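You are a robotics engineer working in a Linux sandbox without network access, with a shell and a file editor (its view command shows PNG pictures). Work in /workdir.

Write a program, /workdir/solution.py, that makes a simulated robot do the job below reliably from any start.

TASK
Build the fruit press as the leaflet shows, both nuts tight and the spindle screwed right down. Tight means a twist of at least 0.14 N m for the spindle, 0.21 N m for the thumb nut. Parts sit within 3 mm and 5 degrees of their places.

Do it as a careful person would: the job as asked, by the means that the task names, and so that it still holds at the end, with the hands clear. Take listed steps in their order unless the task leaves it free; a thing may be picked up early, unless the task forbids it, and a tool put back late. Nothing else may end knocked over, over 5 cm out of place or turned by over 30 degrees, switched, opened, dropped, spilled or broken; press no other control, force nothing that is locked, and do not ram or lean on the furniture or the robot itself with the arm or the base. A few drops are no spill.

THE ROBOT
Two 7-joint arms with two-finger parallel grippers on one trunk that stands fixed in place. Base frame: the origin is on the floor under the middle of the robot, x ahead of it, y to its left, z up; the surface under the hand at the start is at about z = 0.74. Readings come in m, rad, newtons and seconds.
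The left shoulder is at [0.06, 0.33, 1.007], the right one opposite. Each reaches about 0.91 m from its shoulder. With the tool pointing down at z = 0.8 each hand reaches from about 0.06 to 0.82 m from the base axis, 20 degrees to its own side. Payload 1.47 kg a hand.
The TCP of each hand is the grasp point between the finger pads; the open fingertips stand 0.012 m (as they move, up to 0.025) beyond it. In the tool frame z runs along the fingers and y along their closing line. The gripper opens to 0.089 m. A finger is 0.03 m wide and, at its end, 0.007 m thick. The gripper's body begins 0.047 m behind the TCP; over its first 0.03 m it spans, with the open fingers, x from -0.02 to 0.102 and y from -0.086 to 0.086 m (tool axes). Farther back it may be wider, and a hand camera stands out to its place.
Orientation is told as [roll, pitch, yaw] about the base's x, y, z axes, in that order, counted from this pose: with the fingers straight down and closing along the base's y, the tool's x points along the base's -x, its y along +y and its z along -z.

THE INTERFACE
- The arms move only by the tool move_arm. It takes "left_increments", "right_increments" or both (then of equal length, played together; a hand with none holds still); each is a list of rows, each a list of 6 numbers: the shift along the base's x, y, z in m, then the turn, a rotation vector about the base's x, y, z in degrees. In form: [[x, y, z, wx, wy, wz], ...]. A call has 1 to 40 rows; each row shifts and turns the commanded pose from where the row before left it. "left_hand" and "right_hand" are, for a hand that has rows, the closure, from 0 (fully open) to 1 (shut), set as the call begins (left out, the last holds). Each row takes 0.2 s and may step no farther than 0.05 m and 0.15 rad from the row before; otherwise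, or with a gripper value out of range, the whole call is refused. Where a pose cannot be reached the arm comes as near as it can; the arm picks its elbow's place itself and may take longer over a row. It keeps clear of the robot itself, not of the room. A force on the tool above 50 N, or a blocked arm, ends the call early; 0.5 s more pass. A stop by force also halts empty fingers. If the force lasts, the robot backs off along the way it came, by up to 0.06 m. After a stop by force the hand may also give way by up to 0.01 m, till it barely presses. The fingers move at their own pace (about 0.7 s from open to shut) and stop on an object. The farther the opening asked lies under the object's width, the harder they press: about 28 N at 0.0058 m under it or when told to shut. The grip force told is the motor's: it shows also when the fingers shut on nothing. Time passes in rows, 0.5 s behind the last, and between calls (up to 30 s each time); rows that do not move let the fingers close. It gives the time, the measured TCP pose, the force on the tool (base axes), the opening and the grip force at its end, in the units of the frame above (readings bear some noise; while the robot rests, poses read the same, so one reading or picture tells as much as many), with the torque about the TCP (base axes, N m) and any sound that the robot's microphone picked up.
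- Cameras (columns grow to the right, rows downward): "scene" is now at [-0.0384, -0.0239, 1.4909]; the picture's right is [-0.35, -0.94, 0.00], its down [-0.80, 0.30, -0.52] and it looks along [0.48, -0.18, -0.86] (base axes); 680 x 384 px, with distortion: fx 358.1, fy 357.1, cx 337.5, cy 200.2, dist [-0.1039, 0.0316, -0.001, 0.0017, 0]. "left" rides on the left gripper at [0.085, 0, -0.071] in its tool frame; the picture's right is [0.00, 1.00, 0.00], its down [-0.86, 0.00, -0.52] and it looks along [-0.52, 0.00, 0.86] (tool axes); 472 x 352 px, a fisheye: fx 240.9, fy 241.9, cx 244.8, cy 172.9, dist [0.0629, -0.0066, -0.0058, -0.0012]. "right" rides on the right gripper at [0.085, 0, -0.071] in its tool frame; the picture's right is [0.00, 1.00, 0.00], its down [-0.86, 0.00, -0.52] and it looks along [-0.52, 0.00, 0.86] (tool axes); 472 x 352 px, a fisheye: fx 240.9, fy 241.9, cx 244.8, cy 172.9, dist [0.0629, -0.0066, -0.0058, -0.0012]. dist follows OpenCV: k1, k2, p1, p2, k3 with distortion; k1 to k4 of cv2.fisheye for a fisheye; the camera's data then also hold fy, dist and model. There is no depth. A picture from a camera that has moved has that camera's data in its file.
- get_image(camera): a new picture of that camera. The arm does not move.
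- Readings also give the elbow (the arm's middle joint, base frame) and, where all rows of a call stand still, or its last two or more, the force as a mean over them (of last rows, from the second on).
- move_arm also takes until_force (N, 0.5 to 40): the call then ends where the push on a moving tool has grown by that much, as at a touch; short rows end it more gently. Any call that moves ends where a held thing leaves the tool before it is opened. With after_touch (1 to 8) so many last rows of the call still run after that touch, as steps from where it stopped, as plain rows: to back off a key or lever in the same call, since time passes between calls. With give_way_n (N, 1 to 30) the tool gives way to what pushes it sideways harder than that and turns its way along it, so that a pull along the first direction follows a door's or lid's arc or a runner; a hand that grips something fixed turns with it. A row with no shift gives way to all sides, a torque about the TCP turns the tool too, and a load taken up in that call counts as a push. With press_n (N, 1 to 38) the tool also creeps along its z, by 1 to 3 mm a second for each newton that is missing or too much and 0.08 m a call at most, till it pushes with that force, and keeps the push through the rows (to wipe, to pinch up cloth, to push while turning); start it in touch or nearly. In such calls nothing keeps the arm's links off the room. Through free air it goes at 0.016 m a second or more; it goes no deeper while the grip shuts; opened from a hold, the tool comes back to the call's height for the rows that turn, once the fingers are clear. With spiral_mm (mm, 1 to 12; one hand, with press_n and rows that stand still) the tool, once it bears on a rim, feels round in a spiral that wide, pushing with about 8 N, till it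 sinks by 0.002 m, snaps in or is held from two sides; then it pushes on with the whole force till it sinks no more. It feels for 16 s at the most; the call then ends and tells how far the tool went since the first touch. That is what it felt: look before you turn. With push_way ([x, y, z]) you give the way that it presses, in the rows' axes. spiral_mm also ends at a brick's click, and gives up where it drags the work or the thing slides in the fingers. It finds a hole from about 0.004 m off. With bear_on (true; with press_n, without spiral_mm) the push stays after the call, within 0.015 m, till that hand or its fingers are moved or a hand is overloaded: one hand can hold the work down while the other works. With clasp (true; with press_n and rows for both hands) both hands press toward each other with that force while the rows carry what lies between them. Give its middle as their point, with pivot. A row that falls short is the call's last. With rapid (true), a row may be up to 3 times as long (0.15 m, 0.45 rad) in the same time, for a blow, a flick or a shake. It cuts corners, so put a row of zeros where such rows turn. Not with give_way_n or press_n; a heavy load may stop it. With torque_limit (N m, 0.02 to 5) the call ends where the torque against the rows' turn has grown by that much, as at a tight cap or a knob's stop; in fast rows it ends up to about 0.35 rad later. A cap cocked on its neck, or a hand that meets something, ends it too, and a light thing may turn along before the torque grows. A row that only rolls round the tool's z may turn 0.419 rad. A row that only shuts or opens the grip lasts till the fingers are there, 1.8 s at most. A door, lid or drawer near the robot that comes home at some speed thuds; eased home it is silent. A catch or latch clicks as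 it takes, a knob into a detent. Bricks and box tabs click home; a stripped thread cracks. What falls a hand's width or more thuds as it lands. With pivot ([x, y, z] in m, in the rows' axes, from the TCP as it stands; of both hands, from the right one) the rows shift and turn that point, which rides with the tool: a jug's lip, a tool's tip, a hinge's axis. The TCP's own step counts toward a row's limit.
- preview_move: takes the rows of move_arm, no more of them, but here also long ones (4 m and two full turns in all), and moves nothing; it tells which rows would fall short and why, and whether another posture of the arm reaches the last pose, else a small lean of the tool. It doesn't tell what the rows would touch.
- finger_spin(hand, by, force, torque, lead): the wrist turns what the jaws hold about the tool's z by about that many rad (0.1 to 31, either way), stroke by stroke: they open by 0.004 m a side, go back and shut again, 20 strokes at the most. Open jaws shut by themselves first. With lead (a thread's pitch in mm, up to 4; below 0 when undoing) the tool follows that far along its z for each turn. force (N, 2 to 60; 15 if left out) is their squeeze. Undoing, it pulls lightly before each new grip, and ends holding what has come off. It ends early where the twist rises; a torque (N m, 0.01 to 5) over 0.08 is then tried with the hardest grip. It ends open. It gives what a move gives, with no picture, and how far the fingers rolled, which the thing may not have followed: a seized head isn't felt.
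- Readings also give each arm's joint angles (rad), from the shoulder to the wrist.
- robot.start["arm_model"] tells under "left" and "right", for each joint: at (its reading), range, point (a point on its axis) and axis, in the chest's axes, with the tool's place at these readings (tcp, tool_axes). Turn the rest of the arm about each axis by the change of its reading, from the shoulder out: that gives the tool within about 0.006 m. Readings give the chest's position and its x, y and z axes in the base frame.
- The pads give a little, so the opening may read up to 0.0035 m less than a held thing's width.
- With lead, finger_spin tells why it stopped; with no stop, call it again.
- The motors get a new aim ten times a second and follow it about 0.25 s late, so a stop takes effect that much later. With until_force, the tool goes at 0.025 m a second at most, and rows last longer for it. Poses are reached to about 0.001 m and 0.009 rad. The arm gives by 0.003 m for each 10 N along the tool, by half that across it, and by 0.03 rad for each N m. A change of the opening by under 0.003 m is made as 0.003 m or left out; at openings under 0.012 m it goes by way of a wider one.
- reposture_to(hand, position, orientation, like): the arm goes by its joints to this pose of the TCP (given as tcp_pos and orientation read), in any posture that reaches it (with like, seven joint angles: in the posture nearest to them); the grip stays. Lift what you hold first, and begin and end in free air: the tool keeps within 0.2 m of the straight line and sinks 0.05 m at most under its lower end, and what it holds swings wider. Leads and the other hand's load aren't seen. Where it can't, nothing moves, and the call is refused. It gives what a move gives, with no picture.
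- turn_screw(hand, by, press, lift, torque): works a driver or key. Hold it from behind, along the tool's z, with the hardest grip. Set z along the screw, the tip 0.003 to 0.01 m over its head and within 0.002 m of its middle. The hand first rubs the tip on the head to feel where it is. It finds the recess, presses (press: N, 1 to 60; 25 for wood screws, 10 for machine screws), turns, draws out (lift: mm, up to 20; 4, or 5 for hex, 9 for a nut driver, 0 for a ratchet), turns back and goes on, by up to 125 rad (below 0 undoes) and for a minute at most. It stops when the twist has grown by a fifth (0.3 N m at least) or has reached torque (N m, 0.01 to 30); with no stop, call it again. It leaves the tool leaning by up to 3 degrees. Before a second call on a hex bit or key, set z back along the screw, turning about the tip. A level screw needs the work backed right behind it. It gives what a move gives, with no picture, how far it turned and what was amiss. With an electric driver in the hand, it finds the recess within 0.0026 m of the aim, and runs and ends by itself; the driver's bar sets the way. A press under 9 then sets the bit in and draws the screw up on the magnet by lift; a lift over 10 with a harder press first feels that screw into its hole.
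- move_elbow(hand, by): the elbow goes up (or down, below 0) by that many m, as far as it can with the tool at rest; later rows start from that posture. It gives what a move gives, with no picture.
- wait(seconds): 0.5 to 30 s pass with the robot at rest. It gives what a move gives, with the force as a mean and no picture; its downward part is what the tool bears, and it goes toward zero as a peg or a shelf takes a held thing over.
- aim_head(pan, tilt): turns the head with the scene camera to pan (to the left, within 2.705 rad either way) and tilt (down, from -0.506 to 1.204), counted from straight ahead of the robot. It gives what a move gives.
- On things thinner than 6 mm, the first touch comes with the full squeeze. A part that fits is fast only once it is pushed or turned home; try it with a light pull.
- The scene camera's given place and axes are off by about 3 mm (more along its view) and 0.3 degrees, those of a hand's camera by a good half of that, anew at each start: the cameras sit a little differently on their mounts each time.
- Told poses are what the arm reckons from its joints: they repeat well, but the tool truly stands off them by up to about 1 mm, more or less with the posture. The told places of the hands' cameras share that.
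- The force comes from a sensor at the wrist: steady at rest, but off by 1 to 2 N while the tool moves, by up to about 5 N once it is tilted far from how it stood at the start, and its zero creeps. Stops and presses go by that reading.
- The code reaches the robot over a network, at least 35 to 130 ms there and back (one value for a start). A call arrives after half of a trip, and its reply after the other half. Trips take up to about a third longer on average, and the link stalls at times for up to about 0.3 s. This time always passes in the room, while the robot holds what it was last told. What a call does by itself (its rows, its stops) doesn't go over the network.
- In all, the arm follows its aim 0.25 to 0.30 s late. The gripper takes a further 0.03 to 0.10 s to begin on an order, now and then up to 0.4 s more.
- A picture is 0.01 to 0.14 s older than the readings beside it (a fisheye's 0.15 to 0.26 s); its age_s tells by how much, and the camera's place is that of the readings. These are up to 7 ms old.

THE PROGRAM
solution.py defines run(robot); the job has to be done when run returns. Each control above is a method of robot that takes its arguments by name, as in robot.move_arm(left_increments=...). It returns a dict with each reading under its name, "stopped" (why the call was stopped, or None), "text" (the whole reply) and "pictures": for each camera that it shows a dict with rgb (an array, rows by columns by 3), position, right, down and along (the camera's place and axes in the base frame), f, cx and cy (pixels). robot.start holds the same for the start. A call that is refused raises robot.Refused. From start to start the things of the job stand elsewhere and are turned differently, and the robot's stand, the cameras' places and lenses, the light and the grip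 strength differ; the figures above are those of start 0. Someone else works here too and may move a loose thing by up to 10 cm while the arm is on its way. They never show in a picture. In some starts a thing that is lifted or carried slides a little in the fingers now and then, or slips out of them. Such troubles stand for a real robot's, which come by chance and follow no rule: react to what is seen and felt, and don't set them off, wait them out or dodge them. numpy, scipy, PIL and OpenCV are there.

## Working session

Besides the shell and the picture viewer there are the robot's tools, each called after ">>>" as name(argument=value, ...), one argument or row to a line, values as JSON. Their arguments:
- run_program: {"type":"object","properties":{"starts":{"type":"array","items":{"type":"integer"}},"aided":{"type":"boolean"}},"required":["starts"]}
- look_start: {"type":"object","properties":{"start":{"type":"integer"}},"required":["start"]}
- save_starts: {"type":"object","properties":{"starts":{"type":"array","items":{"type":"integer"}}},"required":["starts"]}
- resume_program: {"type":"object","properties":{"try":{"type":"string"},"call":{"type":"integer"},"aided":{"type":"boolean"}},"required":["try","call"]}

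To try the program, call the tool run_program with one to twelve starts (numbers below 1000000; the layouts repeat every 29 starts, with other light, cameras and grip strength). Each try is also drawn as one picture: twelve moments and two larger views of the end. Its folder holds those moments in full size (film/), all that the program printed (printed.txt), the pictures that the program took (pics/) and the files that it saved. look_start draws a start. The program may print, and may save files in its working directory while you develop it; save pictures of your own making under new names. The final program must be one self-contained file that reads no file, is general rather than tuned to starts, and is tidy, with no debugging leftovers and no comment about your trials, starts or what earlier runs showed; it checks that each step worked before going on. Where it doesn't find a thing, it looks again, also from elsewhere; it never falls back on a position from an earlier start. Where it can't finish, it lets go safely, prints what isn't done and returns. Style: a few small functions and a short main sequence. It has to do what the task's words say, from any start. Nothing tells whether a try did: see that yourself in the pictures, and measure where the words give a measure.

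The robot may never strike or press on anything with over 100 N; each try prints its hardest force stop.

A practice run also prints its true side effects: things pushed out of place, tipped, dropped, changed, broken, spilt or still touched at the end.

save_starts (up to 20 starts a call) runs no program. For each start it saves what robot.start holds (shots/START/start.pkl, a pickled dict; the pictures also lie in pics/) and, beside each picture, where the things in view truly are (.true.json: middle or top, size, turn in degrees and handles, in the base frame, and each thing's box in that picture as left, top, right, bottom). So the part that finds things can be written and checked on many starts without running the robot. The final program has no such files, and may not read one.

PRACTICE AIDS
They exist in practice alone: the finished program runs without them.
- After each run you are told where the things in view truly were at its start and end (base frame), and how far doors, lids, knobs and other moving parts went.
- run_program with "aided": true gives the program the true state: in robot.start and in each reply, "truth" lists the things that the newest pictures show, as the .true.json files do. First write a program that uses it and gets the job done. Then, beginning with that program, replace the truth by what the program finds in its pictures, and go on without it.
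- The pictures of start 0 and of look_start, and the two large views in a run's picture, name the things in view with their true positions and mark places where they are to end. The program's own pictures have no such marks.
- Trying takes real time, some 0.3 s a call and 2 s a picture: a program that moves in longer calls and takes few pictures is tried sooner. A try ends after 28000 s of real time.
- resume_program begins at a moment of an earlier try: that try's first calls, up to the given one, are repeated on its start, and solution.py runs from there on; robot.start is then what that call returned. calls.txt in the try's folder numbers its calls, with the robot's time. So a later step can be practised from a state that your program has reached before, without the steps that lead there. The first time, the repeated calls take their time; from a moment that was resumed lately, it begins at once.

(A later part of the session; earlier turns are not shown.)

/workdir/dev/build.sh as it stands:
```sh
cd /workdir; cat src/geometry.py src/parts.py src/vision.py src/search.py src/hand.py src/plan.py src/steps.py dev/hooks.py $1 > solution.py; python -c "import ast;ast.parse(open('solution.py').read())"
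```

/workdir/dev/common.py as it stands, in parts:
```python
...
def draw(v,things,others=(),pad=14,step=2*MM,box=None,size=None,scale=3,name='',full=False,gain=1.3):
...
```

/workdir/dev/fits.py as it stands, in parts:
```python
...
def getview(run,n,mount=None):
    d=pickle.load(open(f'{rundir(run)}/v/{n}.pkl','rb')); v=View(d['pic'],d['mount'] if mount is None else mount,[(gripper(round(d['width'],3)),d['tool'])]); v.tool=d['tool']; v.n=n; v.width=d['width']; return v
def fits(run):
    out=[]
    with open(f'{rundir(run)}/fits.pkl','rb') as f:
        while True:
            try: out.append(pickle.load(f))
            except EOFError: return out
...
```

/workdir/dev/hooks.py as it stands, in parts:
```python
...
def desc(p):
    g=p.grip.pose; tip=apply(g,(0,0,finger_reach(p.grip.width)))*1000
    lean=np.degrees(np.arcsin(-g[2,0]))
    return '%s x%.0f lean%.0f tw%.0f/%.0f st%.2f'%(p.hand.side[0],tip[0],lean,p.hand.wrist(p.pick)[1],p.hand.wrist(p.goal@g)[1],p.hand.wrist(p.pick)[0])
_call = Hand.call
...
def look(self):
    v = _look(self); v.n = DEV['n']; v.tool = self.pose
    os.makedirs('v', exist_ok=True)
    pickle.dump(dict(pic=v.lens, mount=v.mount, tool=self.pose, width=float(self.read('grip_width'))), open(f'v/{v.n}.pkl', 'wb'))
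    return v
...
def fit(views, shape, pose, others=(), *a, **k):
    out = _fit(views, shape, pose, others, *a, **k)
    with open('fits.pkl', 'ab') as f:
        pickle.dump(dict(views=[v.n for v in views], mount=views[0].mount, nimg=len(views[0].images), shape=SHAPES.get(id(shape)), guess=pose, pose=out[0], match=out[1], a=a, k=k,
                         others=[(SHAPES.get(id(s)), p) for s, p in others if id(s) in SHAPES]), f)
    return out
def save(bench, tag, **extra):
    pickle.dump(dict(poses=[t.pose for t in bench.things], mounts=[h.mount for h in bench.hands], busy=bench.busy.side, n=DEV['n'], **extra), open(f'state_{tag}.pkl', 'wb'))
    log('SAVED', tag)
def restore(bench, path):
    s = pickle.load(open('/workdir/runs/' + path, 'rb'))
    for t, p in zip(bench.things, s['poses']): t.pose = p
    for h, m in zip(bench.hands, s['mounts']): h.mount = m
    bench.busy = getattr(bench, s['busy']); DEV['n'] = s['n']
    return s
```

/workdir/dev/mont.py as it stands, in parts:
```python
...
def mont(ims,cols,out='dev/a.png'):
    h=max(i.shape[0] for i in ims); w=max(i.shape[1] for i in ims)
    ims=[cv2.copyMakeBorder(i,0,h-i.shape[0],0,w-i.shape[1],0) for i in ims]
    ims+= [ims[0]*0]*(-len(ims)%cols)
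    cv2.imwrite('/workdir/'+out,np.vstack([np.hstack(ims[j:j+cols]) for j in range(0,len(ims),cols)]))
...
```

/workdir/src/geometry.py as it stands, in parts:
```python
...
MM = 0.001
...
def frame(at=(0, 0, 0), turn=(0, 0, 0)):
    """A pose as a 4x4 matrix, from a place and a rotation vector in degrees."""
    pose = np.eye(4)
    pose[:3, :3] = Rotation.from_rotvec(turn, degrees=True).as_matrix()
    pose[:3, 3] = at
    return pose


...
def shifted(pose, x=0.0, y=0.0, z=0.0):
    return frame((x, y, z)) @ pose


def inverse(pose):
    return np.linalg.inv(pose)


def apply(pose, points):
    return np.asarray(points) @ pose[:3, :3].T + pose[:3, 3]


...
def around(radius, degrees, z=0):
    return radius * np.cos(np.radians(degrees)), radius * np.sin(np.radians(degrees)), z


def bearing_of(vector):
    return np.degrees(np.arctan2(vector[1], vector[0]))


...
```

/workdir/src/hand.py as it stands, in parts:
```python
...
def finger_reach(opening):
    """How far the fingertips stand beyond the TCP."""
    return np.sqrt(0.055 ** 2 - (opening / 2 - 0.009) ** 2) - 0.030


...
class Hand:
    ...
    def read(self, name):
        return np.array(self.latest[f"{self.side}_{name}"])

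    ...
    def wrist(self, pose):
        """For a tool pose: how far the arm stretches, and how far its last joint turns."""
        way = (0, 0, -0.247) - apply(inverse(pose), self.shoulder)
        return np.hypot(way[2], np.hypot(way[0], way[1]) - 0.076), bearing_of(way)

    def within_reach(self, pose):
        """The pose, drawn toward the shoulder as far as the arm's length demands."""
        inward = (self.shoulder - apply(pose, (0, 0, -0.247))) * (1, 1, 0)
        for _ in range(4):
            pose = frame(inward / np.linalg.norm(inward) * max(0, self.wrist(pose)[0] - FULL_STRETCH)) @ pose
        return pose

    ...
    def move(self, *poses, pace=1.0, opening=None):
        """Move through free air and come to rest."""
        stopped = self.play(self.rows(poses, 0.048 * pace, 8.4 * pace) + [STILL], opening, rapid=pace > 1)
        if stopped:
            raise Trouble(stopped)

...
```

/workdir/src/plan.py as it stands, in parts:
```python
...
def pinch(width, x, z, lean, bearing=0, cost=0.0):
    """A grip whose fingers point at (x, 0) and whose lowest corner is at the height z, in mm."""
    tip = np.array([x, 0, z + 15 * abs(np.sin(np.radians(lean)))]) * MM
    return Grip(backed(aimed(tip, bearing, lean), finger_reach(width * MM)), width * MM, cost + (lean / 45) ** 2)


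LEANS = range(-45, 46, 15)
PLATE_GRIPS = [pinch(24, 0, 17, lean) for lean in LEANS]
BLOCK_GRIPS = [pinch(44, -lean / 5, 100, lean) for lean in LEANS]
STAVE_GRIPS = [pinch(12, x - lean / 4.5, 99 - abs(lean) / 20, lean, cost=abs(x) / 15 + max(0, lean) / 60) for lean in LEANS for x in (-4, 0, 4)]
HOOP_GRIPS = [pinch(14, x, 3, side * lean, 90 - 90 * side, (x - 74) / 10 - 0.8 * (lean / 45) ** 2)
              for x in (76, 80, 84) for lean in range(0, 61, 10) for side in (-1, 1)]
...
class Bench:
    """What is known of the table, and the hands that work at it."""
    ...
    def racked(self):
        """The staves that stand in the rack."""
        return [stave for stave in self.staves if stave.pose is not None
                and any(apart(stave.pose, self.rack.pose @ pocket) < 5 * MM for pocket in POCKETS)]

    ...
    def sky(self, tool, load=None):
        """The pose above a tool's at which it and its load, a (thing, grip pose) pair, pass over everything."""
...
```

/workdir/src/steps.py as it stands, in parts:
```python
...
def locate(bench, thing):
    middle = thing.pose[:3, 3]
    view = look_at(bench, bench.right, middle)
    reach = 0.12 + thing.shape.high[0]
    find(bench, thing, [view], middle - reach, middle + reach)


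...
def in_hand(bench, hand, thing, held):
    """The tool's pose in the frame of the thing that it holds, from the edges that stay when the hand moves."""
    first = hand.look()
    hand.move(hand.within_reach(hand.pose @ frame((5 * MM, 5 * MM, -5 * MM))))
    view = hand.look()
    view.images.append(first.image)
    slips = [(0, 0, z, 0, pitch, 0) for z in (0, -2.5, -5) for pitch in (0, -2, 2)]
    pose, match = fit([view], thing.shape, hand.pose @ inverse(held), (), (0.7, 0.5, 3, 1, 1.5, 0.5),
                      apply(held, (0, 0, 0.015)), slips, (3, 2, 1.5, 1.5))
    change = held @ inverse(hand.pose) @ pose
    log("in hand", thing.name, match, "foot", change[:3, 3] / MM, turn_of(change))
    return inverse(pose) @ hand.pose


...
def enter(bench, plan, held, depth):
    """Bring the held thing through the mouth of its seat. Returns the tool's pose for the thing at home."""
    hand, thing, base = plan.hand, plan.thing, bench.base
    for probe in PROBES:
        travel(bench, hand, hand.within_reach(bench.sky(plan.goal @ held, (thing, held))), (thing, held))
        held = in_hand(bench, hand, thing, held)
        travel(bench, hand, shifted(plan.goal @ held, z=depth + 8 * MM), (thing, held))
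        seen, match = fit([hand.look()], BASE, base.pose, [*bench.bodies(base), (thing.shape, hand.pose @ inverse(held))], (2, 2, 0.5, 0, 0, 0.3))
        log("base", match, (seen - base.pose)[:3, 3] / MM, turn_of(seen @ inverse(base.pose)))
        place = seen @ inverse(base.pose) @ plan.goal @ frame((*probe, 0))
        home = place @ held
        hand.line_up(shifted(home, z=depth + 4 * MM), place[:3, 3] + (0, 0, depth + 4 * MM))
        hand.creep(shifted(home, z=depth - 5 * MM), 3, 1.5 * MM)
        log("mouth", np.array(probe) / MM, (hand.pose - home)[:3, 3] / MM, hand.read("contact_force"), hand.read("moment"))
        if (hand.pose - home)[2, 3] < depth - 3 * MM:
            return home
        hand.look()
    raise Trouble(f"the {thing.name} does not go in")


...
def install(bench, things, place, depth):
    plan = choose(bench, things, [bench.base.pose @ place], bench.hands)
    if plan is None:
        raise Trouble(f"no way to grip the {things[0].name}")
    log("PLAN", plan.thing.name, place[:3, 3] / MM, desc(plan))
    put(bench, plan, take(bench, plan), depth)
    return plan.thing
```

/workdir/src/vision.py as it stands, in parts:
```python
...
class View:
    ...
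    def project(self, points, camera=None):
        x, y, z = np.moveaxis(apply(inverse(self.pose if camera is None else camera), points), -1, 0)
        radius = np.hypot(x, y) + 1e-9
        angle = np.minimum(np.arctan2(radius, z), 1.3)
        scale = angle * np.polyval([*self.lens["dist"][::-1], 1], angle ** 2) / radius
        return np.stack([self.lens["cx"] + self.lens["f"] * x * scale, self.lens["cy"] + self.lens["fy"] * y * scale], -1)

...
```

```bash
cd /workdir && grep -E "PLAN|in hand|mouth|touch" runs/012_start0/printed.txt | cut -c1-130; tail -4 runs/012_start0/trace.txt | cut -c1-400; tail -3 runs/012_start0/calls.txt | cut -c1-900
```

```text
  59   109s PLAN stave [ 0. 55. 34.] r x3 lean-30 tw58/-47 st0.53
  72   131s in hand stave 0.79 foot [-1.86 -1.28 -0.47] [-0.6   0.2   0.03]
  77   138s mouth [0. 0.] [-0.05 -0.51 11.22] [ 0.  -0.1 -0.3] [0.01 0.01 0.01]
  78   140s touch [ 0.85  0.89 -0.48] [-0.6 -0.7  6.1] [ 0.   -0.08  0.02] [-0.05 -0.22  1.26]
  82   142s PLAN stave [ -0. -55.  34.] r x3 lean-30 tw61/-32 st0.52
  93   161s in hand stave 0.79 foot [-0.59 -1.86 -0.28] [-0.88 -0.48 -0.12]
  99   168s mouth [0. 0.] [-0.03 -0.1  10.72] [ 0.1 -0.4 -0.3] [0.05 0.01 0.03]
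 100   169s touch [ 0.47  0.4  -0.28] [-2.  -1.1  6.3] [-0.02  0.13  0.02] [-0.09 -0.21  1.23]
 104   172s PLAN stave [27.5  47.63 34.  ] r x3 lean-30 tw72/120 st0.46
 115   190s in hand stave 0.84 foot [ 1.49 -1.42 -3.93] [-1.27 -0.41 -0.15]
 122   198s mouth [0. 0.] [-0.01  0.3  10.96] [ 0.3 -0.3 -0.1] [ 0.03  0.01 -0.01]
 123   200s touch [-0.21  0.   -3.04] [-0.3 -0.7  3.4] [ 0.07  0.07 -0.02] [ 0.22 -0.36  1.25]
 127   202s PLAN stave [-27.5   47.63  34.  ] r x3 lean-30 tw69/-11 st0.47
 140   221s in hand stave 0.72 foot [-0.97 -0.42 -0.27] [-0.61 -0.05  0.16]
 147   230s mouth [0. 0.] [ 0.21  0.64 11.12] [ 0.3 -0.3 -0.3] [0.06 0.06 0.04]
 148   232s touch [ 1.11  0.14 -0.08] [ 0.3 -0.5  0.6] [ 0.07 -0.01  0.04] [-0.07 -0.25  1.26]
 152   234s PLAN stave [-27.5  -47.63  34.  ] r x3 lean-30 tw66/-69 st0.49
 165   256s in hand stave 0.52 foot [-3.15  0.18  0.18] [-0.04  2.46 -0.24]
 171   263s mouth [0. 0.] [ 0.18  0.42 11.47] [ 0.7 -0.2 -0.2] [0.07 0.06 0.  ]
 172   265s touch [0.28 1.12 8.57] [0.5 0.1 0.5] [ 0.06  0.06 -0.01] [-0.13 -0.21  1.2 ]
 176   267s PLAN stave [ 27.5  -47.63  34.  ] r x3 lean-15 tw57/8 st0.54
 189   287s in hand stave 0.82 foot [-0.56  0.66 -2.4 ] [-0.09 -0.13  0.05]
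 196   295s mouth [0. 0.] [-0.17 -0.37 10.24] [ 0.4 -0.2 -0.3] [0.04 0.07 0.01]
 197   297s touch [0.23 0.53 2.04] [ 0.6 -0.3  0.4] [0.04 0.02 0.01] [ 0.09 -0.45  1.28]
 201   299s PLAN stave [47.63 27.5  34.  ] r x3 lean-30 tw62/97 st0.60
 214   318s in hand stave 0.81 foot [ 1.36 -0.44 -1.04] [-0.86 -0.54 -0.07]
 221   326s mouth [0. 0.] [-0.33  0.84 10.78] [ 1.   0.2 -0.2] [ 0.09 -0.04  0.01]
 222   328s touch [ 0.77  0.34 -1.22] [0.7 0.3 0.5] [ 0.11 -0.03  0.  ] [ 0.23 -0.5   1.18]
 226   331s PLAN stave [-47.63  27.5   34.  ] r x-1 lean-15 tw68/26 st0.55
 239   350s in hand stave 0.81 foot [-2.21 -0.44  0.02] [-0.84  0.23  0.25]
 246   358s mouth [0. 0.] [-0.38  0.05 10.84] [ 0.5 -0.2  0.1] [0.09 0.01 0.01]
 247   360s touch [ 0.52  0.15 -0.56] [ 0.1 -0.1  0.7] [ 0.02  0.02 -0.01] [ 0.1  -0.47  1.27]
 251   362s PLAN stave [-47.63 -27.5   34.  ] r x3 lean-30 tw71/-100 st0.54
 264   384s in hand stave 0.65 foot [ 7.15 -2.16  4.36] [-0.6  -3.45 -0.12]
 269   390s mouth [0. 0.] [-0.21 -0.33 20.31] [ 0.2 -0.2  0.5] [ 0.05  0.07 -0.01]
 274   393s in hand stave 0.71 foot [-2.65  0.36 -2.04] [ 0.65  1.06 -0.05]
 281   400s mouth [0. 0.] [ 0.24 -0.41 18.12] [ 0.1 -0.3  0.6] [0.08 0.02 0.  ]
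 286   403s in hand stave 0.75 foot [-3.49 -0.2  -1.41] [-0.27  1.64 -0.05]
 292   410s mouth [2. 0.] [ 0.64 -0.29 11.06] [ 0.3 -0.1  0. ] [ 0.03  0.07 -0.03]
 293   412s touch [ 0.94 -0.09  0.96] [0.5 0.  0.7] [0.13 0.01 0.01] [-0.08 -0.17  1.21]
 297   415s PLAN stave [ 47.63 -27.5   34.  ] r x3 lean-15 tw60/39 st0.60
 310   437s in hand stave 0.70 foot [-1.48  0.57  0.56] [-0.17  0.52  0.28]
 317   445s mouth [0. 0.] [-0.28  0.93 11.24] [ 0.8  0.1 -0.1] [ 0.05 -0.01  0.  ]
 318   447s touch [ 0.92 -0.07  3.04] [0.6 0.  1. ] [ 0.12 -0.06  0.01] [ 0.09 -0.37  1.3 ]
 322   449s PLAN stave [55.  0. 34.] r x0 lean0 tw59/63 st0.62
 334   467s in hand stave 0.82 foot [-0.5   0.07 -3.12] [-0.69 -0.01  0.21]
 341   475s mouth [0. 0.] [-0.26 -0.08 10.86] [ 0.  -0.5  0.2] [0.07 0.05 0.  ]
 342   477s touch [ 1.14  0.42 -0.94] [-0.2 -0.7  5.6] [0.06 0.   0.  ] [ 0.11 -0.27  1.29]
 346   479s PLAN stave [-55.   0.  34.] r x7 lean-30 tw63/68 st0.58
351 487.9 move_arm {'right_increments': 2, 'rapid': False} -> [0.5486, 0.1844, 0.8899] F[0.1, -0.3, 0.1] M[0.03, 0.0, -0.01] w0.0261 q[-2.056, -0.841, 2.508, 1.271, 1.059, 1.127, -1.578]  [("right joints allow a turn about the tool's z of", [4.712, -1.571])]
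352 489.6 move_arm {'right_increments': 5, 'until_force': 4} -> [0.5459, 0.1954, 0.8725] F[0.2, -0.6, 0.1] M[0.07, 0.01, 0.0] w0.0261 q[-2.051, -0.878, 2.52, 1.258, 1.087, 1.098, -1.588]  [("right joints allow a turn about the tool's z of", [4.712, -1.571])]
353 490.8 move_arm {'right_increments': 1, 'right_hand': 1.0} -> [0.5463, 0.1949, 0.8725] F[0.2, -0.2, 0.1] M[0.04, -0.01, -0.01] w0.012 q[-2.054, -0.878, 2.522, 1.257, 1.089, 1.101, -1.588]  [("right joints allow a turn about the tool's z of", [4.712, -1.571])]
354 492.6 move_arm {'right_increments': 13, 'rapid': False} -> [0.5466, 0.1939, 0.9686] F[0.0, -0.3, 0.1] M[0.04, 0.0, -0.01] w0.0 q[-2.075, -0.791, 2.487, 1.136, 0.995, 1.253, -1.456] stopped in row 6 (right hand): the held thing left the tool; the commanded pose is now the measured one [("right joints allow a turn about the tool's z of", [4.538, -1.571])]
352 489.6 s move_arm
353 490.8 s move_arm
354 492.6 s move_arm
```

View /workdir/runs/012_start0/film.png

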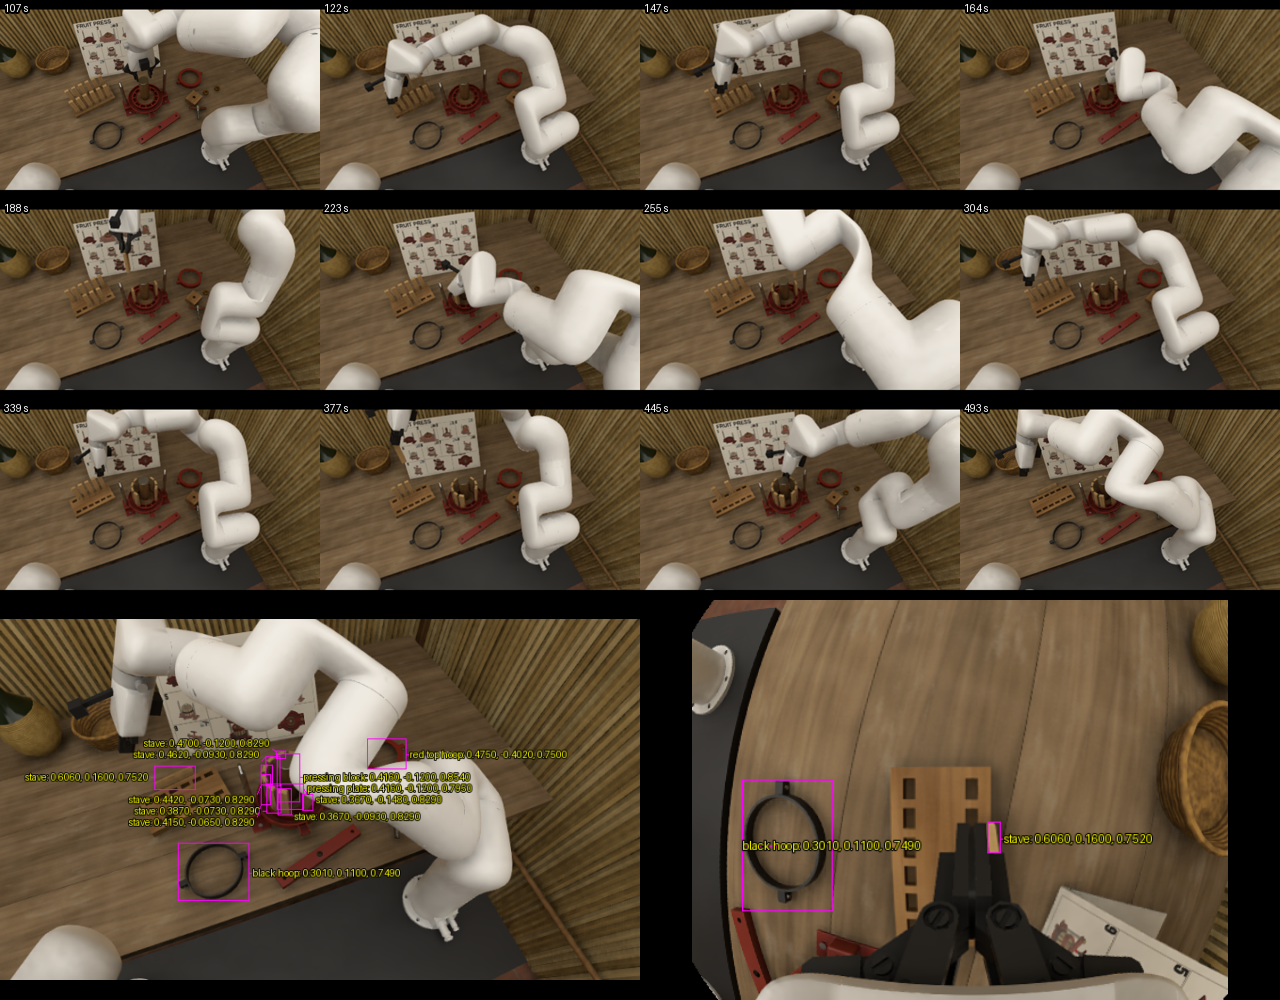

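```bash
cd /workdir && cat > dev/t4.py <<'EOF'
import sys; sys.path.insert(0,'/workdir/dev')
from fits import *
run=sys.argv[1]; ims=[]; F=fits(run)
for n in map(int,sys.argv[2:]):
    f=[f for f in F if f['views']==[n]][0]
    v=getview(run,n,f['mount']); sh=globals()[f['shape']]
    px=v.project(apply(f['pose'],sh.points)); c=(px.min(0)+px.max(0))/2; r=max(px.max(0)-px.min(0))/2+22
    box=np.clip(np.r_[c[0]-r*0.6,c[1]-r,c[0]+r*0.6,c[1]+r].astype(int),0,471)
    ims+=[draw(getview(run,n-2),[],size=400,box=box,name=str(n-2)),draw(v,[],size=400,box=box,name=str(n)),draw(v,[(sh,f['pose'])],size=400,box=box,name='%.2f'%f['match'],step=3*MM)]
mont(ims,6)
EOF
python dev/t4.py 012 264 274 165 286
```

```text
(no output)
```

View /workdir/dev/a.png

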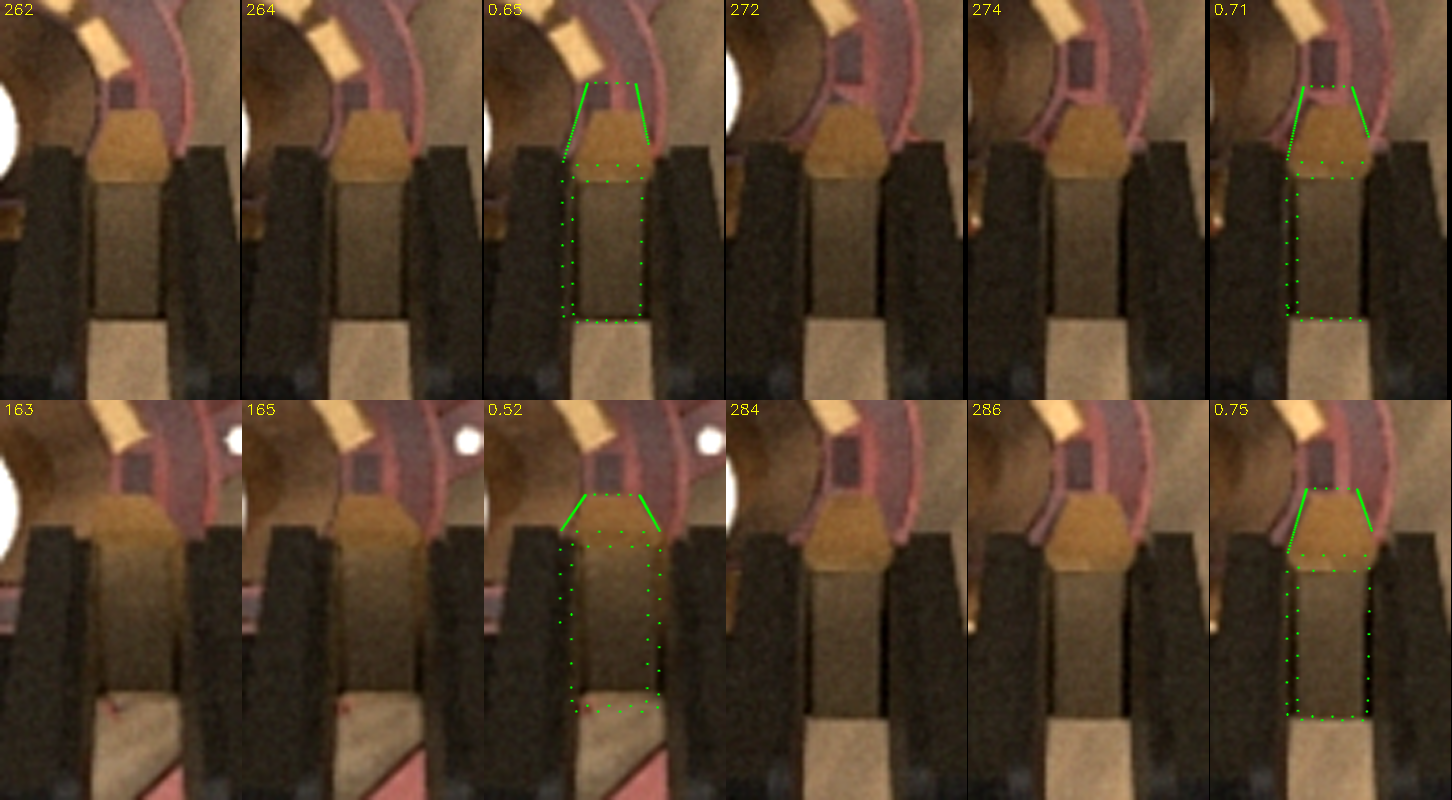

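```bash
cd /workdir && python - <<'EOF'
s=open('src/steps.py').read()
s=s.replace('''    first = hand.look()
    hand.move(hand.within_reach(hand.pose @ frame((5 * MM, 5 * MM, -5 * MM))))
    view = hand.look()
    view.images.append(first.image)
''','''    view, here = hand.look(), hand.pose
    asides = [shifted(here, *around(0.025, bearing_of(here[:3, 1]) + angle)) for angle in range(45, 360, 90)]
    hand.move(min(asides, key=lambda pose: abs(hand.wrist(pose)[0] - 0.45)))
    view.images.append(hand.look().image)
''').replace("fit([view], thing.shape, hand.pose @ inverse(held), (), (0.7","fit([view], thing.shape, here @ inverse(held), (), (0.7").replace("change = held @ inverse(hand.pose) @ pose\n","change = held @ inverse(here) @ pose\n").replace("    return inverse(pose) @ hand.pose\n","    return inverse(pose) @ here\n")
s=s.replace("        held = in_hand(bench, hand, thing, held)\n","        held = in_hand(bench, hand, thing, held)\n        hand.move(hand.within_reach(bench.sky(plan.goal @ held, (thing, held))))\n")
open('src/steps.py','w').write(s)
p=open('src/plan.py').read()
import re
i=p.index("STAVE_GRIPS = "); j=p.index("HOOP_GRIPS = ")
p=p[:i]+"STAVE_GRIPS = [stave_grip(x - lean / 4.5, z - abs(lean) / 20, lean) for lean in LEANS for x in range(-8, 9, 4) for z in (99, 93, 87)]\n"+p[j:]
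p=p.replace('''LEANS = range''','''def stave_grip(x, z, lean):
    """A grip on a stave's top, the cheaper the more of the pads bears on it."""
    grip = pinch(12, x, z, lean)
    across, _, along = apply(inverse(grip.pose), np.mgrid[-10.5:11, 0:1, 70.5:107].reshape(3, -1).T * MM).T
    grip.cost += 300 / max(1, np.sum((np.abs(across) < 15 * MM) & (along < finger_reach(grip.width))))
    return grip


LEANS = range''')
open('src/plan.py','w').write(p)
h=open('dev/hooks.py').read()
h=h.replace("'%s x%.0f lean%.0f tw%.0f/%.0f st%.2f'%(p.hand.side[0],tip[0],lean,","'%s x%.0f z%.0f lean%.0f c%.1f tw%.0f/%.0f st%.2f'%(p.hand.side[0],tip[0],tip[2]-15*abs(g[2,0]),lean,p.grip.cost,")
open('dev/hooks.py','w').write(h)
EOF
cat > dev/e3.py <<'EOF'
def Z(z,a=0,x=0,y=0): return frame((x*MM,y*MM,z*MM),(0,0,a))
def run(robot):
    b=Bench(robot)
    restore(b,'012_start0/state_s0.pkl')
    left=b.racked()
    for a in (180,):
        left.remove(install(b,left,Z(34,a+90,*around(55,a)[:2]),0.016)); save(b,f's{a}')
    locate(b,b.black_hoop); install(b,[b.black_hoop],Z(50),0.094); save(b,'black')
    locate(b,b.red_hoop); install(b,[b.red_hoop],Z(127),0.018); save(b,'red')
    locate(b,b.bar); install(b,[b.bar],Z(184,90),0.030); save(b,'bar')
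EOF
sh dev/build.sh dev/e3.py; grep -n "SAVED s0" runs/012_start0/printed.txt; sed -n 344,348p runs/012_start0/calls.txt
```

```text
117: 346   479s SAVED s0
344 478.2 s move_arm
345 479.4 s move_arm
346 479.6 s get_image
347 484.7 s move_arm
348 484.8 s get_image
```

>>> resume_program(
  try="012_start0",
  call=346,
  aided=true,
)

```text
start 0: the program crashed; ended at 601 s after 87 calls; force stops 1, the hardest at 60 N; side effects: tq rim is still touched; picture: runs/013_start0/film.png
truly, at the start (base frame, m): stave middle [0.476, 0.187, 0.801], turned -78.0 degrees; stave middle [0.554, 0.168, 0.801], turned -78.0 degrees; stave middle [0.497, 0.087, 0.801], turned -78.0 degrees; stave middle [0.568, 0.101, 0.801], turned -78.0 degrees; stave middle [0.54, 0.234, 0.801], turned -78.0 degrees; stave middle [0.49, 0.12, 0.801], turned -78.0 degrees; stave middle [0.574, 0.068, 0.801], turned -78.0 degrees; stave middle [0.504, 0.053, 0.801], turned -78.0 degrees; stave middle [0.547, 0.201, 0.801], turned -78.0 degrees; stave middle [0.47, 0.22, 0.801], turned -78.0 degrees; stave middle [0.561, 0.135, 0.801], turned -78.0 degrees; stave middle [0.483, 0.153, 0.801], turned -78.0 degrees; black hoop middle [0.301, 0.11, 0.749], turned -82.0 degrees; red top hoop middle [0.475, -0.402, 0.75], turned -84.0 degrees; pressing plate middle [0.332, -0.646, 0.761], turned -139.0 degrees; pressing block middle [0.476, -0.551, 0.806], turned 106.0 degrees
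truly, at the end (base frame, m): stave middle [0.476, 0.186, 0.801], turned -78.0 degrees; stave middle [0.463, -0.148, 0.829], turned -119.0 degrees; stave middle [0.496, 0.086, 0.801], turned -78.0 degrees; stave middle [0.567, 0.101, 0.801], turned -78.0 degrees; stave middle [0.54, 0.234, 0.801], turned -78.0 degrees; stave middle [0.49, 0.12, 0.801], turned -78.0 degrees; stave middle [0.573, 0.067, 0.801], turned -78.0 degrees; stave middle [0.503, 0.053, 0.801], turned -78.0 degrees; stave middle [0.363, -0.12, 0.829], turned -90.0 degrees; stave middle [0.561, 0.007, 0.751], turned -69.0 degrees; stave middle [0.467, -0.12, 0.829], turned -90.0 degrees; stave middle [0.441, -0.165, 0.829], turned -150.0 degrees; black hoop middle [0.416, -0.12, 0.812], turned 180.0 degrees; red top hoop middle [0.501, -0.118, 0.889], turned -178.0 degrees; pressing plate middle [0.415, -0.12, 0.795], turned -108.0 degrees; pressing block middle [0.415, -0.12, 0.854], turned 135.0 degrees
0.17 0.23 1.27]
 386   531s placed 0.84 [0.29 1.72 0.97] [ 0.36 -0.61  0.15]
 386   531s SAVED s180
 390   538s found black hoop 0.98 0.70 [299.8 109.5 740. ] 98.57
 390   538s PLAN black hoop [ 0.  0. 50.] r x84 z3 lean10 c1.0 tw30/-24 st0.54
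 392   543s hover black hoop 0.73 [0.97 0.15 0.  ] [ 0.    0.   -0.32]
 398   550s gripped 0.49 14.10 [ 0.1 -0.3  0.4]
 403   558s in hand black hoop 0.62 foot [-0.73 -0.32 -0.19] [ 0.03 -0.44  0.22]
 406   560s base 0.78 [-0.5  -1.3  -0.86] [0.   0.   0.01]
 411   567s mouth [0. 0.] [-0.26  0.07 88.64] [ 0.3 -0.4 -1.2] [ 0.06 -0.11 -0.02]
 412   574s touch [-0.06  0.77  0.14] [-0.7 -0.5  1.7] [-0.04 -0.04 -0.01] [ 0.24 -0.34  1.25]
 416   576s placed 0.71 [-1.36 -1.39 -2.52] [ 0.08 -0.97  0.2 ]
 416   576s SAVED black
 418   578s found red hoop 1.16 0.71 [ 472.6 -402.6  740. ] 95.55
 418   578s PLAN red hoop [  0.   0. 127.] r x76 z3 lean40 c0.4 tw-53/-27 st0.47
 420   583s hover red hoop 0.71 [ 0.76 -0.92  0.  ] [0. 0. 1.]
 426   590s gripped 0.20 14.10 [ 0.5 -0.6  0.3]
 431   599s in hand red hoop 0.29 foot [ 0.6   0.38 -7.51] [ 0.07 -1.48 -0.17]
Traceback (most recent call last):
  File "solution.py", line 951, in run
    locate(b,b.red_hoop); install(b,[b.red_hoop],Z(127),0.018); save(b,'red')
                          ~~~~~~~^^^^^^^^^^^^^^^^^^^^^^^^^^^^^
  File "solution.py", line 891, in install
    put(bench, plan, take(bench, plan), depth)
    ~~~^^^^^^^^^^^^^^^^^^^^^^^^^^^^^^^^^^^^^^^
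  File "solution.py", line 875, in put
    home = enter(bench, plan, held, depth)
  File "solution.py", line 859, in enter
    travel(bench, hand, shifted(plan.goal @ held, z=depth + 8 * MM), (thing, held))
    ~~~~~~^^^^^^^^^^^^^^^^^^^^^^^^^^^^^^^^^^^^^^^^^^^^^^^^^^^^^^^^^^^^^^^^^^^^^^^^^
  File "solution.py", line 725, in travel
    hand.move(*([] if above else column(hand.pose)), *column(pose)[::-1], pose, pace=1 if load else 1.6, opening=opening)
    ~~~~~~~~~^^^^^^^^^^^^^^^^^^^^^^^^^^^^^^^^^^^^^^^^^^^^^^^^^^^^^^^^^^^^^^^^^^^^^^^^^^^^^^^^^^^^^^^^^^^^^^^^^^^^^^^^^^^^
  File "solution.py", line 487, in move
    raise Trouble(stopped)
<run_path>.Trouble: stopped in row 4 (right hand): the force on the tool passed its limit at 60 N (the readings are from after the stop); the commanded pose is now the measured one
```

View /workdir/runs/013_start0/film.png

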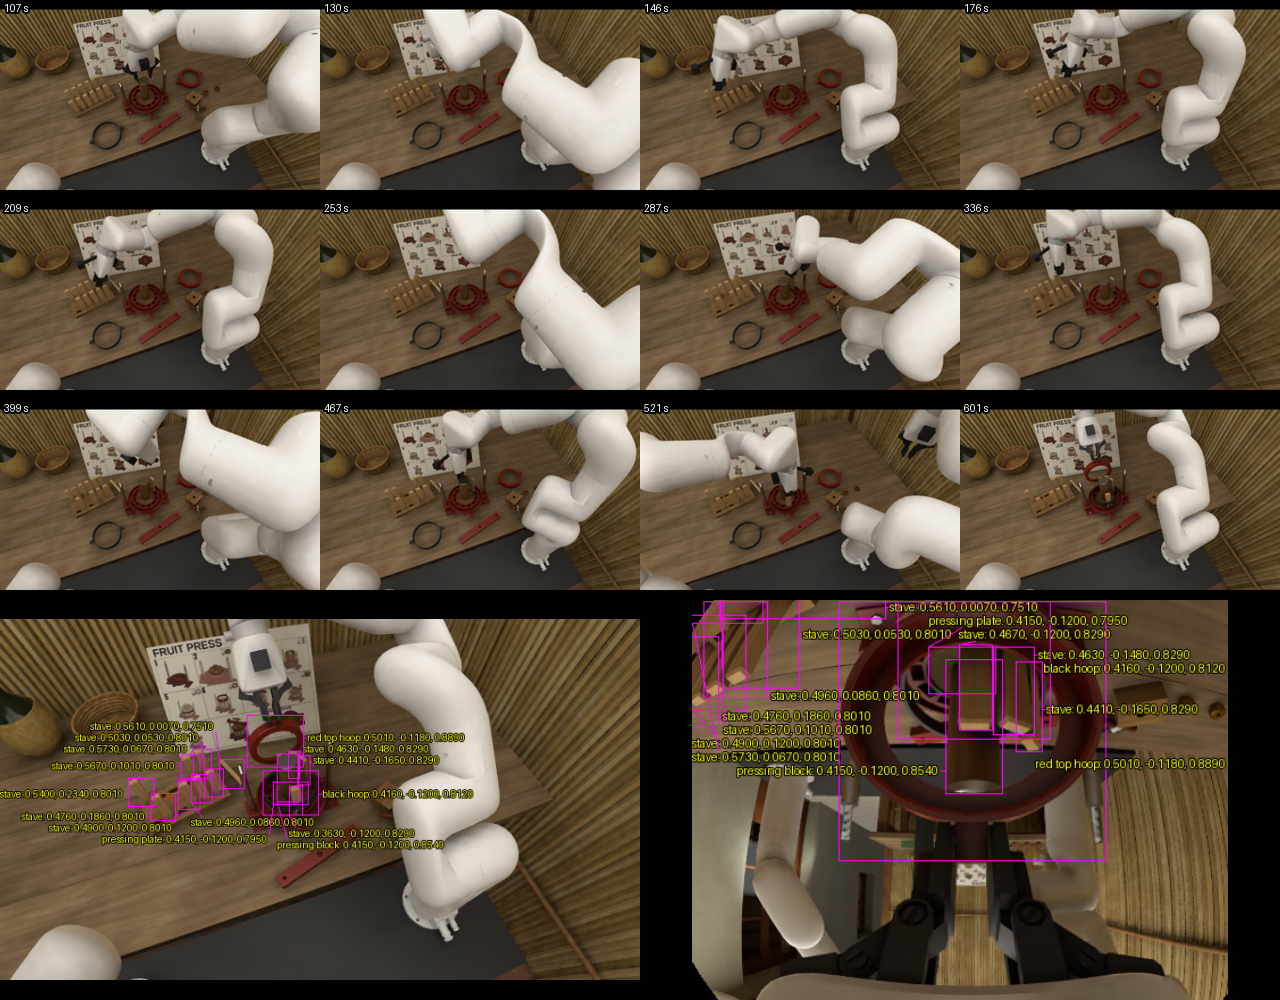

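```bash
cd /workdir && head -22 runs/013_start0/printed.txt | cut -c1-150; tail -9 runs/013_start0/trace.txt | cut -c1-250; python dev/fits.py 013 3 500 r420 r429 r431 429 r416 r413
```

```text
 346     0s PLAN stave [-55.   0.  34.] l x0 z99 lean0 c1.7 tw-63/-33 st0.44
 360   499s calibrated left 0.63 [1.17 1.5  0.91] [ 0.02  0.1  -0.19] [ 414.  -120.4  741. ] [0.   0.   0.15]
 362   503s rack 0.45 [-0.23  1.23 -0.  ] [0.   0.   0.08]
 362   503s hover stave 0.78 [-0.03 -0.03  0.  ] [0.   0.   0.08]
 368   510s gripped 0.62 12.00 [-0.1  0.3  0.5]
 373   517s in hand stave 0.69 foot [ 1.33 -0.18 -0.03] [ 0.44 -0.67 -0.3 ]
 376   520s base 0.73 [-0.55  0.45  0.19] [ 0.    0.   -0.11]
 381   526s mouth [0. 0.] [-0.51 -0.21 11.59] [-0.3  0.5  0.1] [-0.07 -0.04  0.  ]
 382   528s touch [ 0.69 -0.01  0.89] [0.4 0.1 0.3] [-0.03 -0.12 -0.01] [0.17 0.23 1.27]
 386   531s placed 0.84 [0.29 1.72 0.97] [ 0.36 -0.61  0.15]
 386   531s SAVED s180
 390   538s found black hoop 0.98 0.70 [299.8 109.5 740. ] 98.57
 390   538s PLAN black hoop [ 0.  0. 50.] r x84 z3 lean10 c1.0 tw30/-24 st0.54
 392   543s hover black hoop 0.73 [0.97 0.15 0.  ] [ 0.    0.   -0.32]
 398   550s gripped 0.49 14.10 [ 0.1 -0.3  0.4]
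 403   558s in hand black hoop 0.62 foot [-0.73 -0.32 -0.19] [ 0.03 -0.44  0.22]
 406   560s base 0.78 [-0.5  -1.3  -0.86] [0.   0.   0.01]
 411   567s mouth [0. 0.] [-0.26  0.07 88.64] [ 0.3 -0.4 -1.2] [ 0.06 -0.11 -0.02]
 412   574s touch [-0.06  0.77  0.14] [-0.7 -0.5  1.7] [-0.04 -0.04 -0.01] [ 0.24 -0.34  1.25]
 416   576s placed 0.71 [-1.36 -1.39 -2.52] [ 0.08 -0.97  0.2 ]
 416   576s SAVED black
 418   578s found red hoop 1.16 0.71 [ 472.6 -402.6  740. ] 95.55
425 589.0 move_arm {'right_increments': 5, 'until_force': 4} -> [0.484, -0.4949, 0.7718] F[0.1, -0.8, 0.4] M[0.04, -0.01, 0.0] w0.0279 q[-0.714, 0.6, 0.122, 1.864, 0.469, 1.21, 0.567]  [("right joints allow a turn about the tool's z of", [2.618, -4.5
426 590.0 move_arm {'right_increments': 1, 'right_hand': 1.0} -> [0.4843, -0.4946, 0.7718] F[0.5, -0.6, 0.3] M[0.07, 0.06, 0.0] w0.0141 q[-0.716, 0.602, 0.122, 1.866, 0.475, 1.21, 0.565]  [("right joints allow a turn about the tool's z of", [2.618, -
427 593.3 move_arm {'right_increments': 13, 'rapid': False} -> [0.4832, -0.4953, 1.0019] F[0.4, -0.6, -2.1] M[-0.11, 0.01, 0.02] w0.0141 q[-0.728, 0.283, 0.101, 1.649, 0.471, 1.705, 0.777]  [("right joints allow a turn about the tool's z of", [2.269,
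428 597.5 move_arm {'right_increments': 18, 'rapid': False} -> [0.5058, -0.1199, 1.0016] F[0.3, -0.2, -2.0] M[0.04, -0.07, -0.02] w0.0141 q[0.042, 0.768, 0.532, 0.96, -0.009, 2.112, 0.555]  [("right joints allow a turn about the tool's z of", [2.793,
429 597.5 get_image {'camera': 'right'} -> None FNone MNone wNone qNone  [('taken', '')]
430 598.6 move_arm {'right_increments': 2, 'rapid': False} -> [0.4888, -0.1379, 1.0014] F[0.4, -0.1, -1.9] M[-0.02, -0.17, 0.0] w0.0141 q[-0.033, 0.649, 0.538, 1.157, 0.012, 2.04, 0.518]  [("right joints allow a turn about the tool's z of", [2.793, -
431 598.6 get_image {'camera': 'right'} -> None FNone MNone wNone qNone  [('taken', '')]
432 599.9 move_arm {'right_increments': 2, 'rapid': False} -> [0.5064, -0.12, 1.007] F[-0.1, -0.2, -2.0] M[0.03, -0.1, -0.02] w0.0141 q[0.063, 0.803, 0.527, 0.888, -0.012, 2.166, 0.56]  [("right joints allow a turn about the tool's z of", [2.793, -4.
433 601.1 move_arm {'right_increments': 4, 'rapid': False} -> [0.5086, -0.119, 0.9846] F[0.4, -0.6, 3.4] M[-0.02, -0.03, -0.02] w0.0141 q[0.047, 0.787, 0.518, 0.977, -0.014, 2.084, 0.538] stopped in row 4 (right hand): the force on the tool passed it
```

View /workdir/dev/a.png

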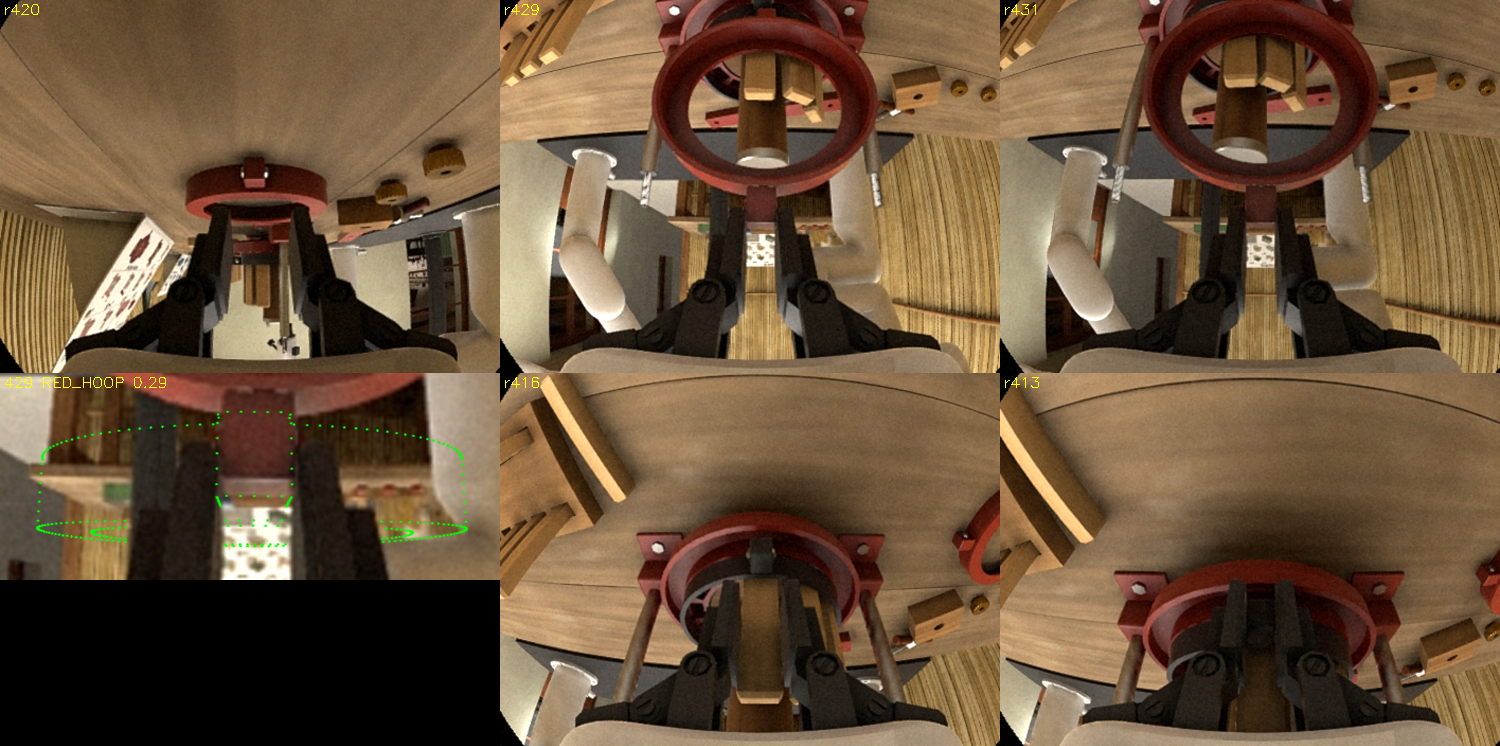

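```bash
cd /workdir && ls runs/013_start0/film; grep -E "^(40[5-9]|41[0-6]) " runs/013_start0/trace.txt | cut -c1-200; python - <<'EOF'
import sys; sys.path.insert(0,'/workdir/dev')
from fits import *
F=fits('013'); f=[f for f in F if f['views']==[416]][0]
ims=[]
for n in (401,406,413,416):
    v=getview('013',n,f['mount'])
    ims.append(draw(v,[],size=640,box=(120,100,370,300),gain=2.2,name=str(n)))
mont(ims,2)
EOF
```

```text
00_107s.png
01_130s.png
02_146s.png
03_176s.png
04_209s.png
05_253s.png
06_287s.png
07_336s.png
08_399s.png
09_467s.png
10_521s.png
11_601s.png
405 560.5 move_arm {'right_increments': 4, 'rapid': False} -> [0.5032, -0.1203, 0.9235] F[0.3, -0.4, -1.3] M[0.06, -0.12, -0.01] w0.0141 q[-0.297, 0.321, 0.791, 1.847, -0.15, 1.232, 0.548]  [("right j
406 560.5 get_image {'camera': 'right'} -> None FNone MNone wNone qNone  [('taken', '')]
407 561.7 move_arm {'right_increments': 2, 'rapid': False} -> [0.5032, -0.1211, 0.9176] F[0.1, -0.2, -1.2] M[0.02, -0.15, -0.01] w0.0141 q[-0.297, 0.326, 0.787, 1.857, -0.155, 1.218, 0.548]  [("right 
408 562.7 move_arm {'right_increments': 2, 'rapid': False} -> [0.5032, -0.1212, 0.9177] F[0.0, -0.2, -1.4] M[0.02, -0.16, -0.01] w0.0141 q[-0.297, 0.326, 0.787, 1.857, -0.155, 1.218, 0.548]  [("right 
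409 563.7 move_arm {'right_increments': 2, 'rapid': False} -> [0.5021, -0.1214, 0.9178] F[0.2, -0.2, -1.3] M[0.03, -0.13, -0.01] w0.0141 q[-0.298, 0.321, 0.789, 1.862, -0.152, 1.216, 0.546]  [("right 
410 564.8 move_arm {'right_increments': 2, 'rapid': False} -> [0.5034, -0.1219, 0.9184] F[0.3, -0.2, -1.1] M[0.03, -0.13, -0.01] w0.0141 q[-0.298, 0.326, 0.785, 1.855, -0.148, 1.222, 0.55]  [("right j
411 566.8 move_arm {'right_increments': 7, 'until_force': 3} -> [0.5025, -0.1214, 0.9085] F[0.3, -0.4, -1.2] M[0.06, -0.11, -0.02] w0.0141 q[-0.288, 0.337, 0.78, 1.871, -0.166, 1.197, 0.555]  [("right
412 573.8 move_arm {'right_increments': 31, 'until_force': 8} -> [0.5027, -0.1207, 0.82] F[-0.7, -0.5, 1.7] M[-0.04, -0.04, -0.01] w0.0141 q[-0.243, 0.489, 0.721, 1.958, -0.288, 0.998, 0.623] stopped 
413 573.8 get_image {'camera': 'right'} -> None FNone MNone wNone qNone  [('taken', '')]
414 574.9 move_arm {'right_increments': 1, 'right_hand': 0.7860360360360361} -> [0.5026, -0.1209, 0.82] F[0.2, -0.1, 0.3] M[0.02, 0.01, 0.0] w0.0195 q[-0.25, 0.485, 0.724, 1.965, -0.281, 0.988, 0.616]
415 576.1 move_arm {'right_increments': 3, 'rapid': False} -> [0.5024, -0.1209, 0.8698] F[0.1, -0.4, 0.0] M[0.05, -0.01, -0.01] w0.0195 q[-0.278, 0.393, 0.763, 1.925, -0.206, 1.098, 0.574]  [("right j
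416 576.1 get_image {'camera': 'right'} -> None FNone MNone wNone qNone  [('taken', '')]
```

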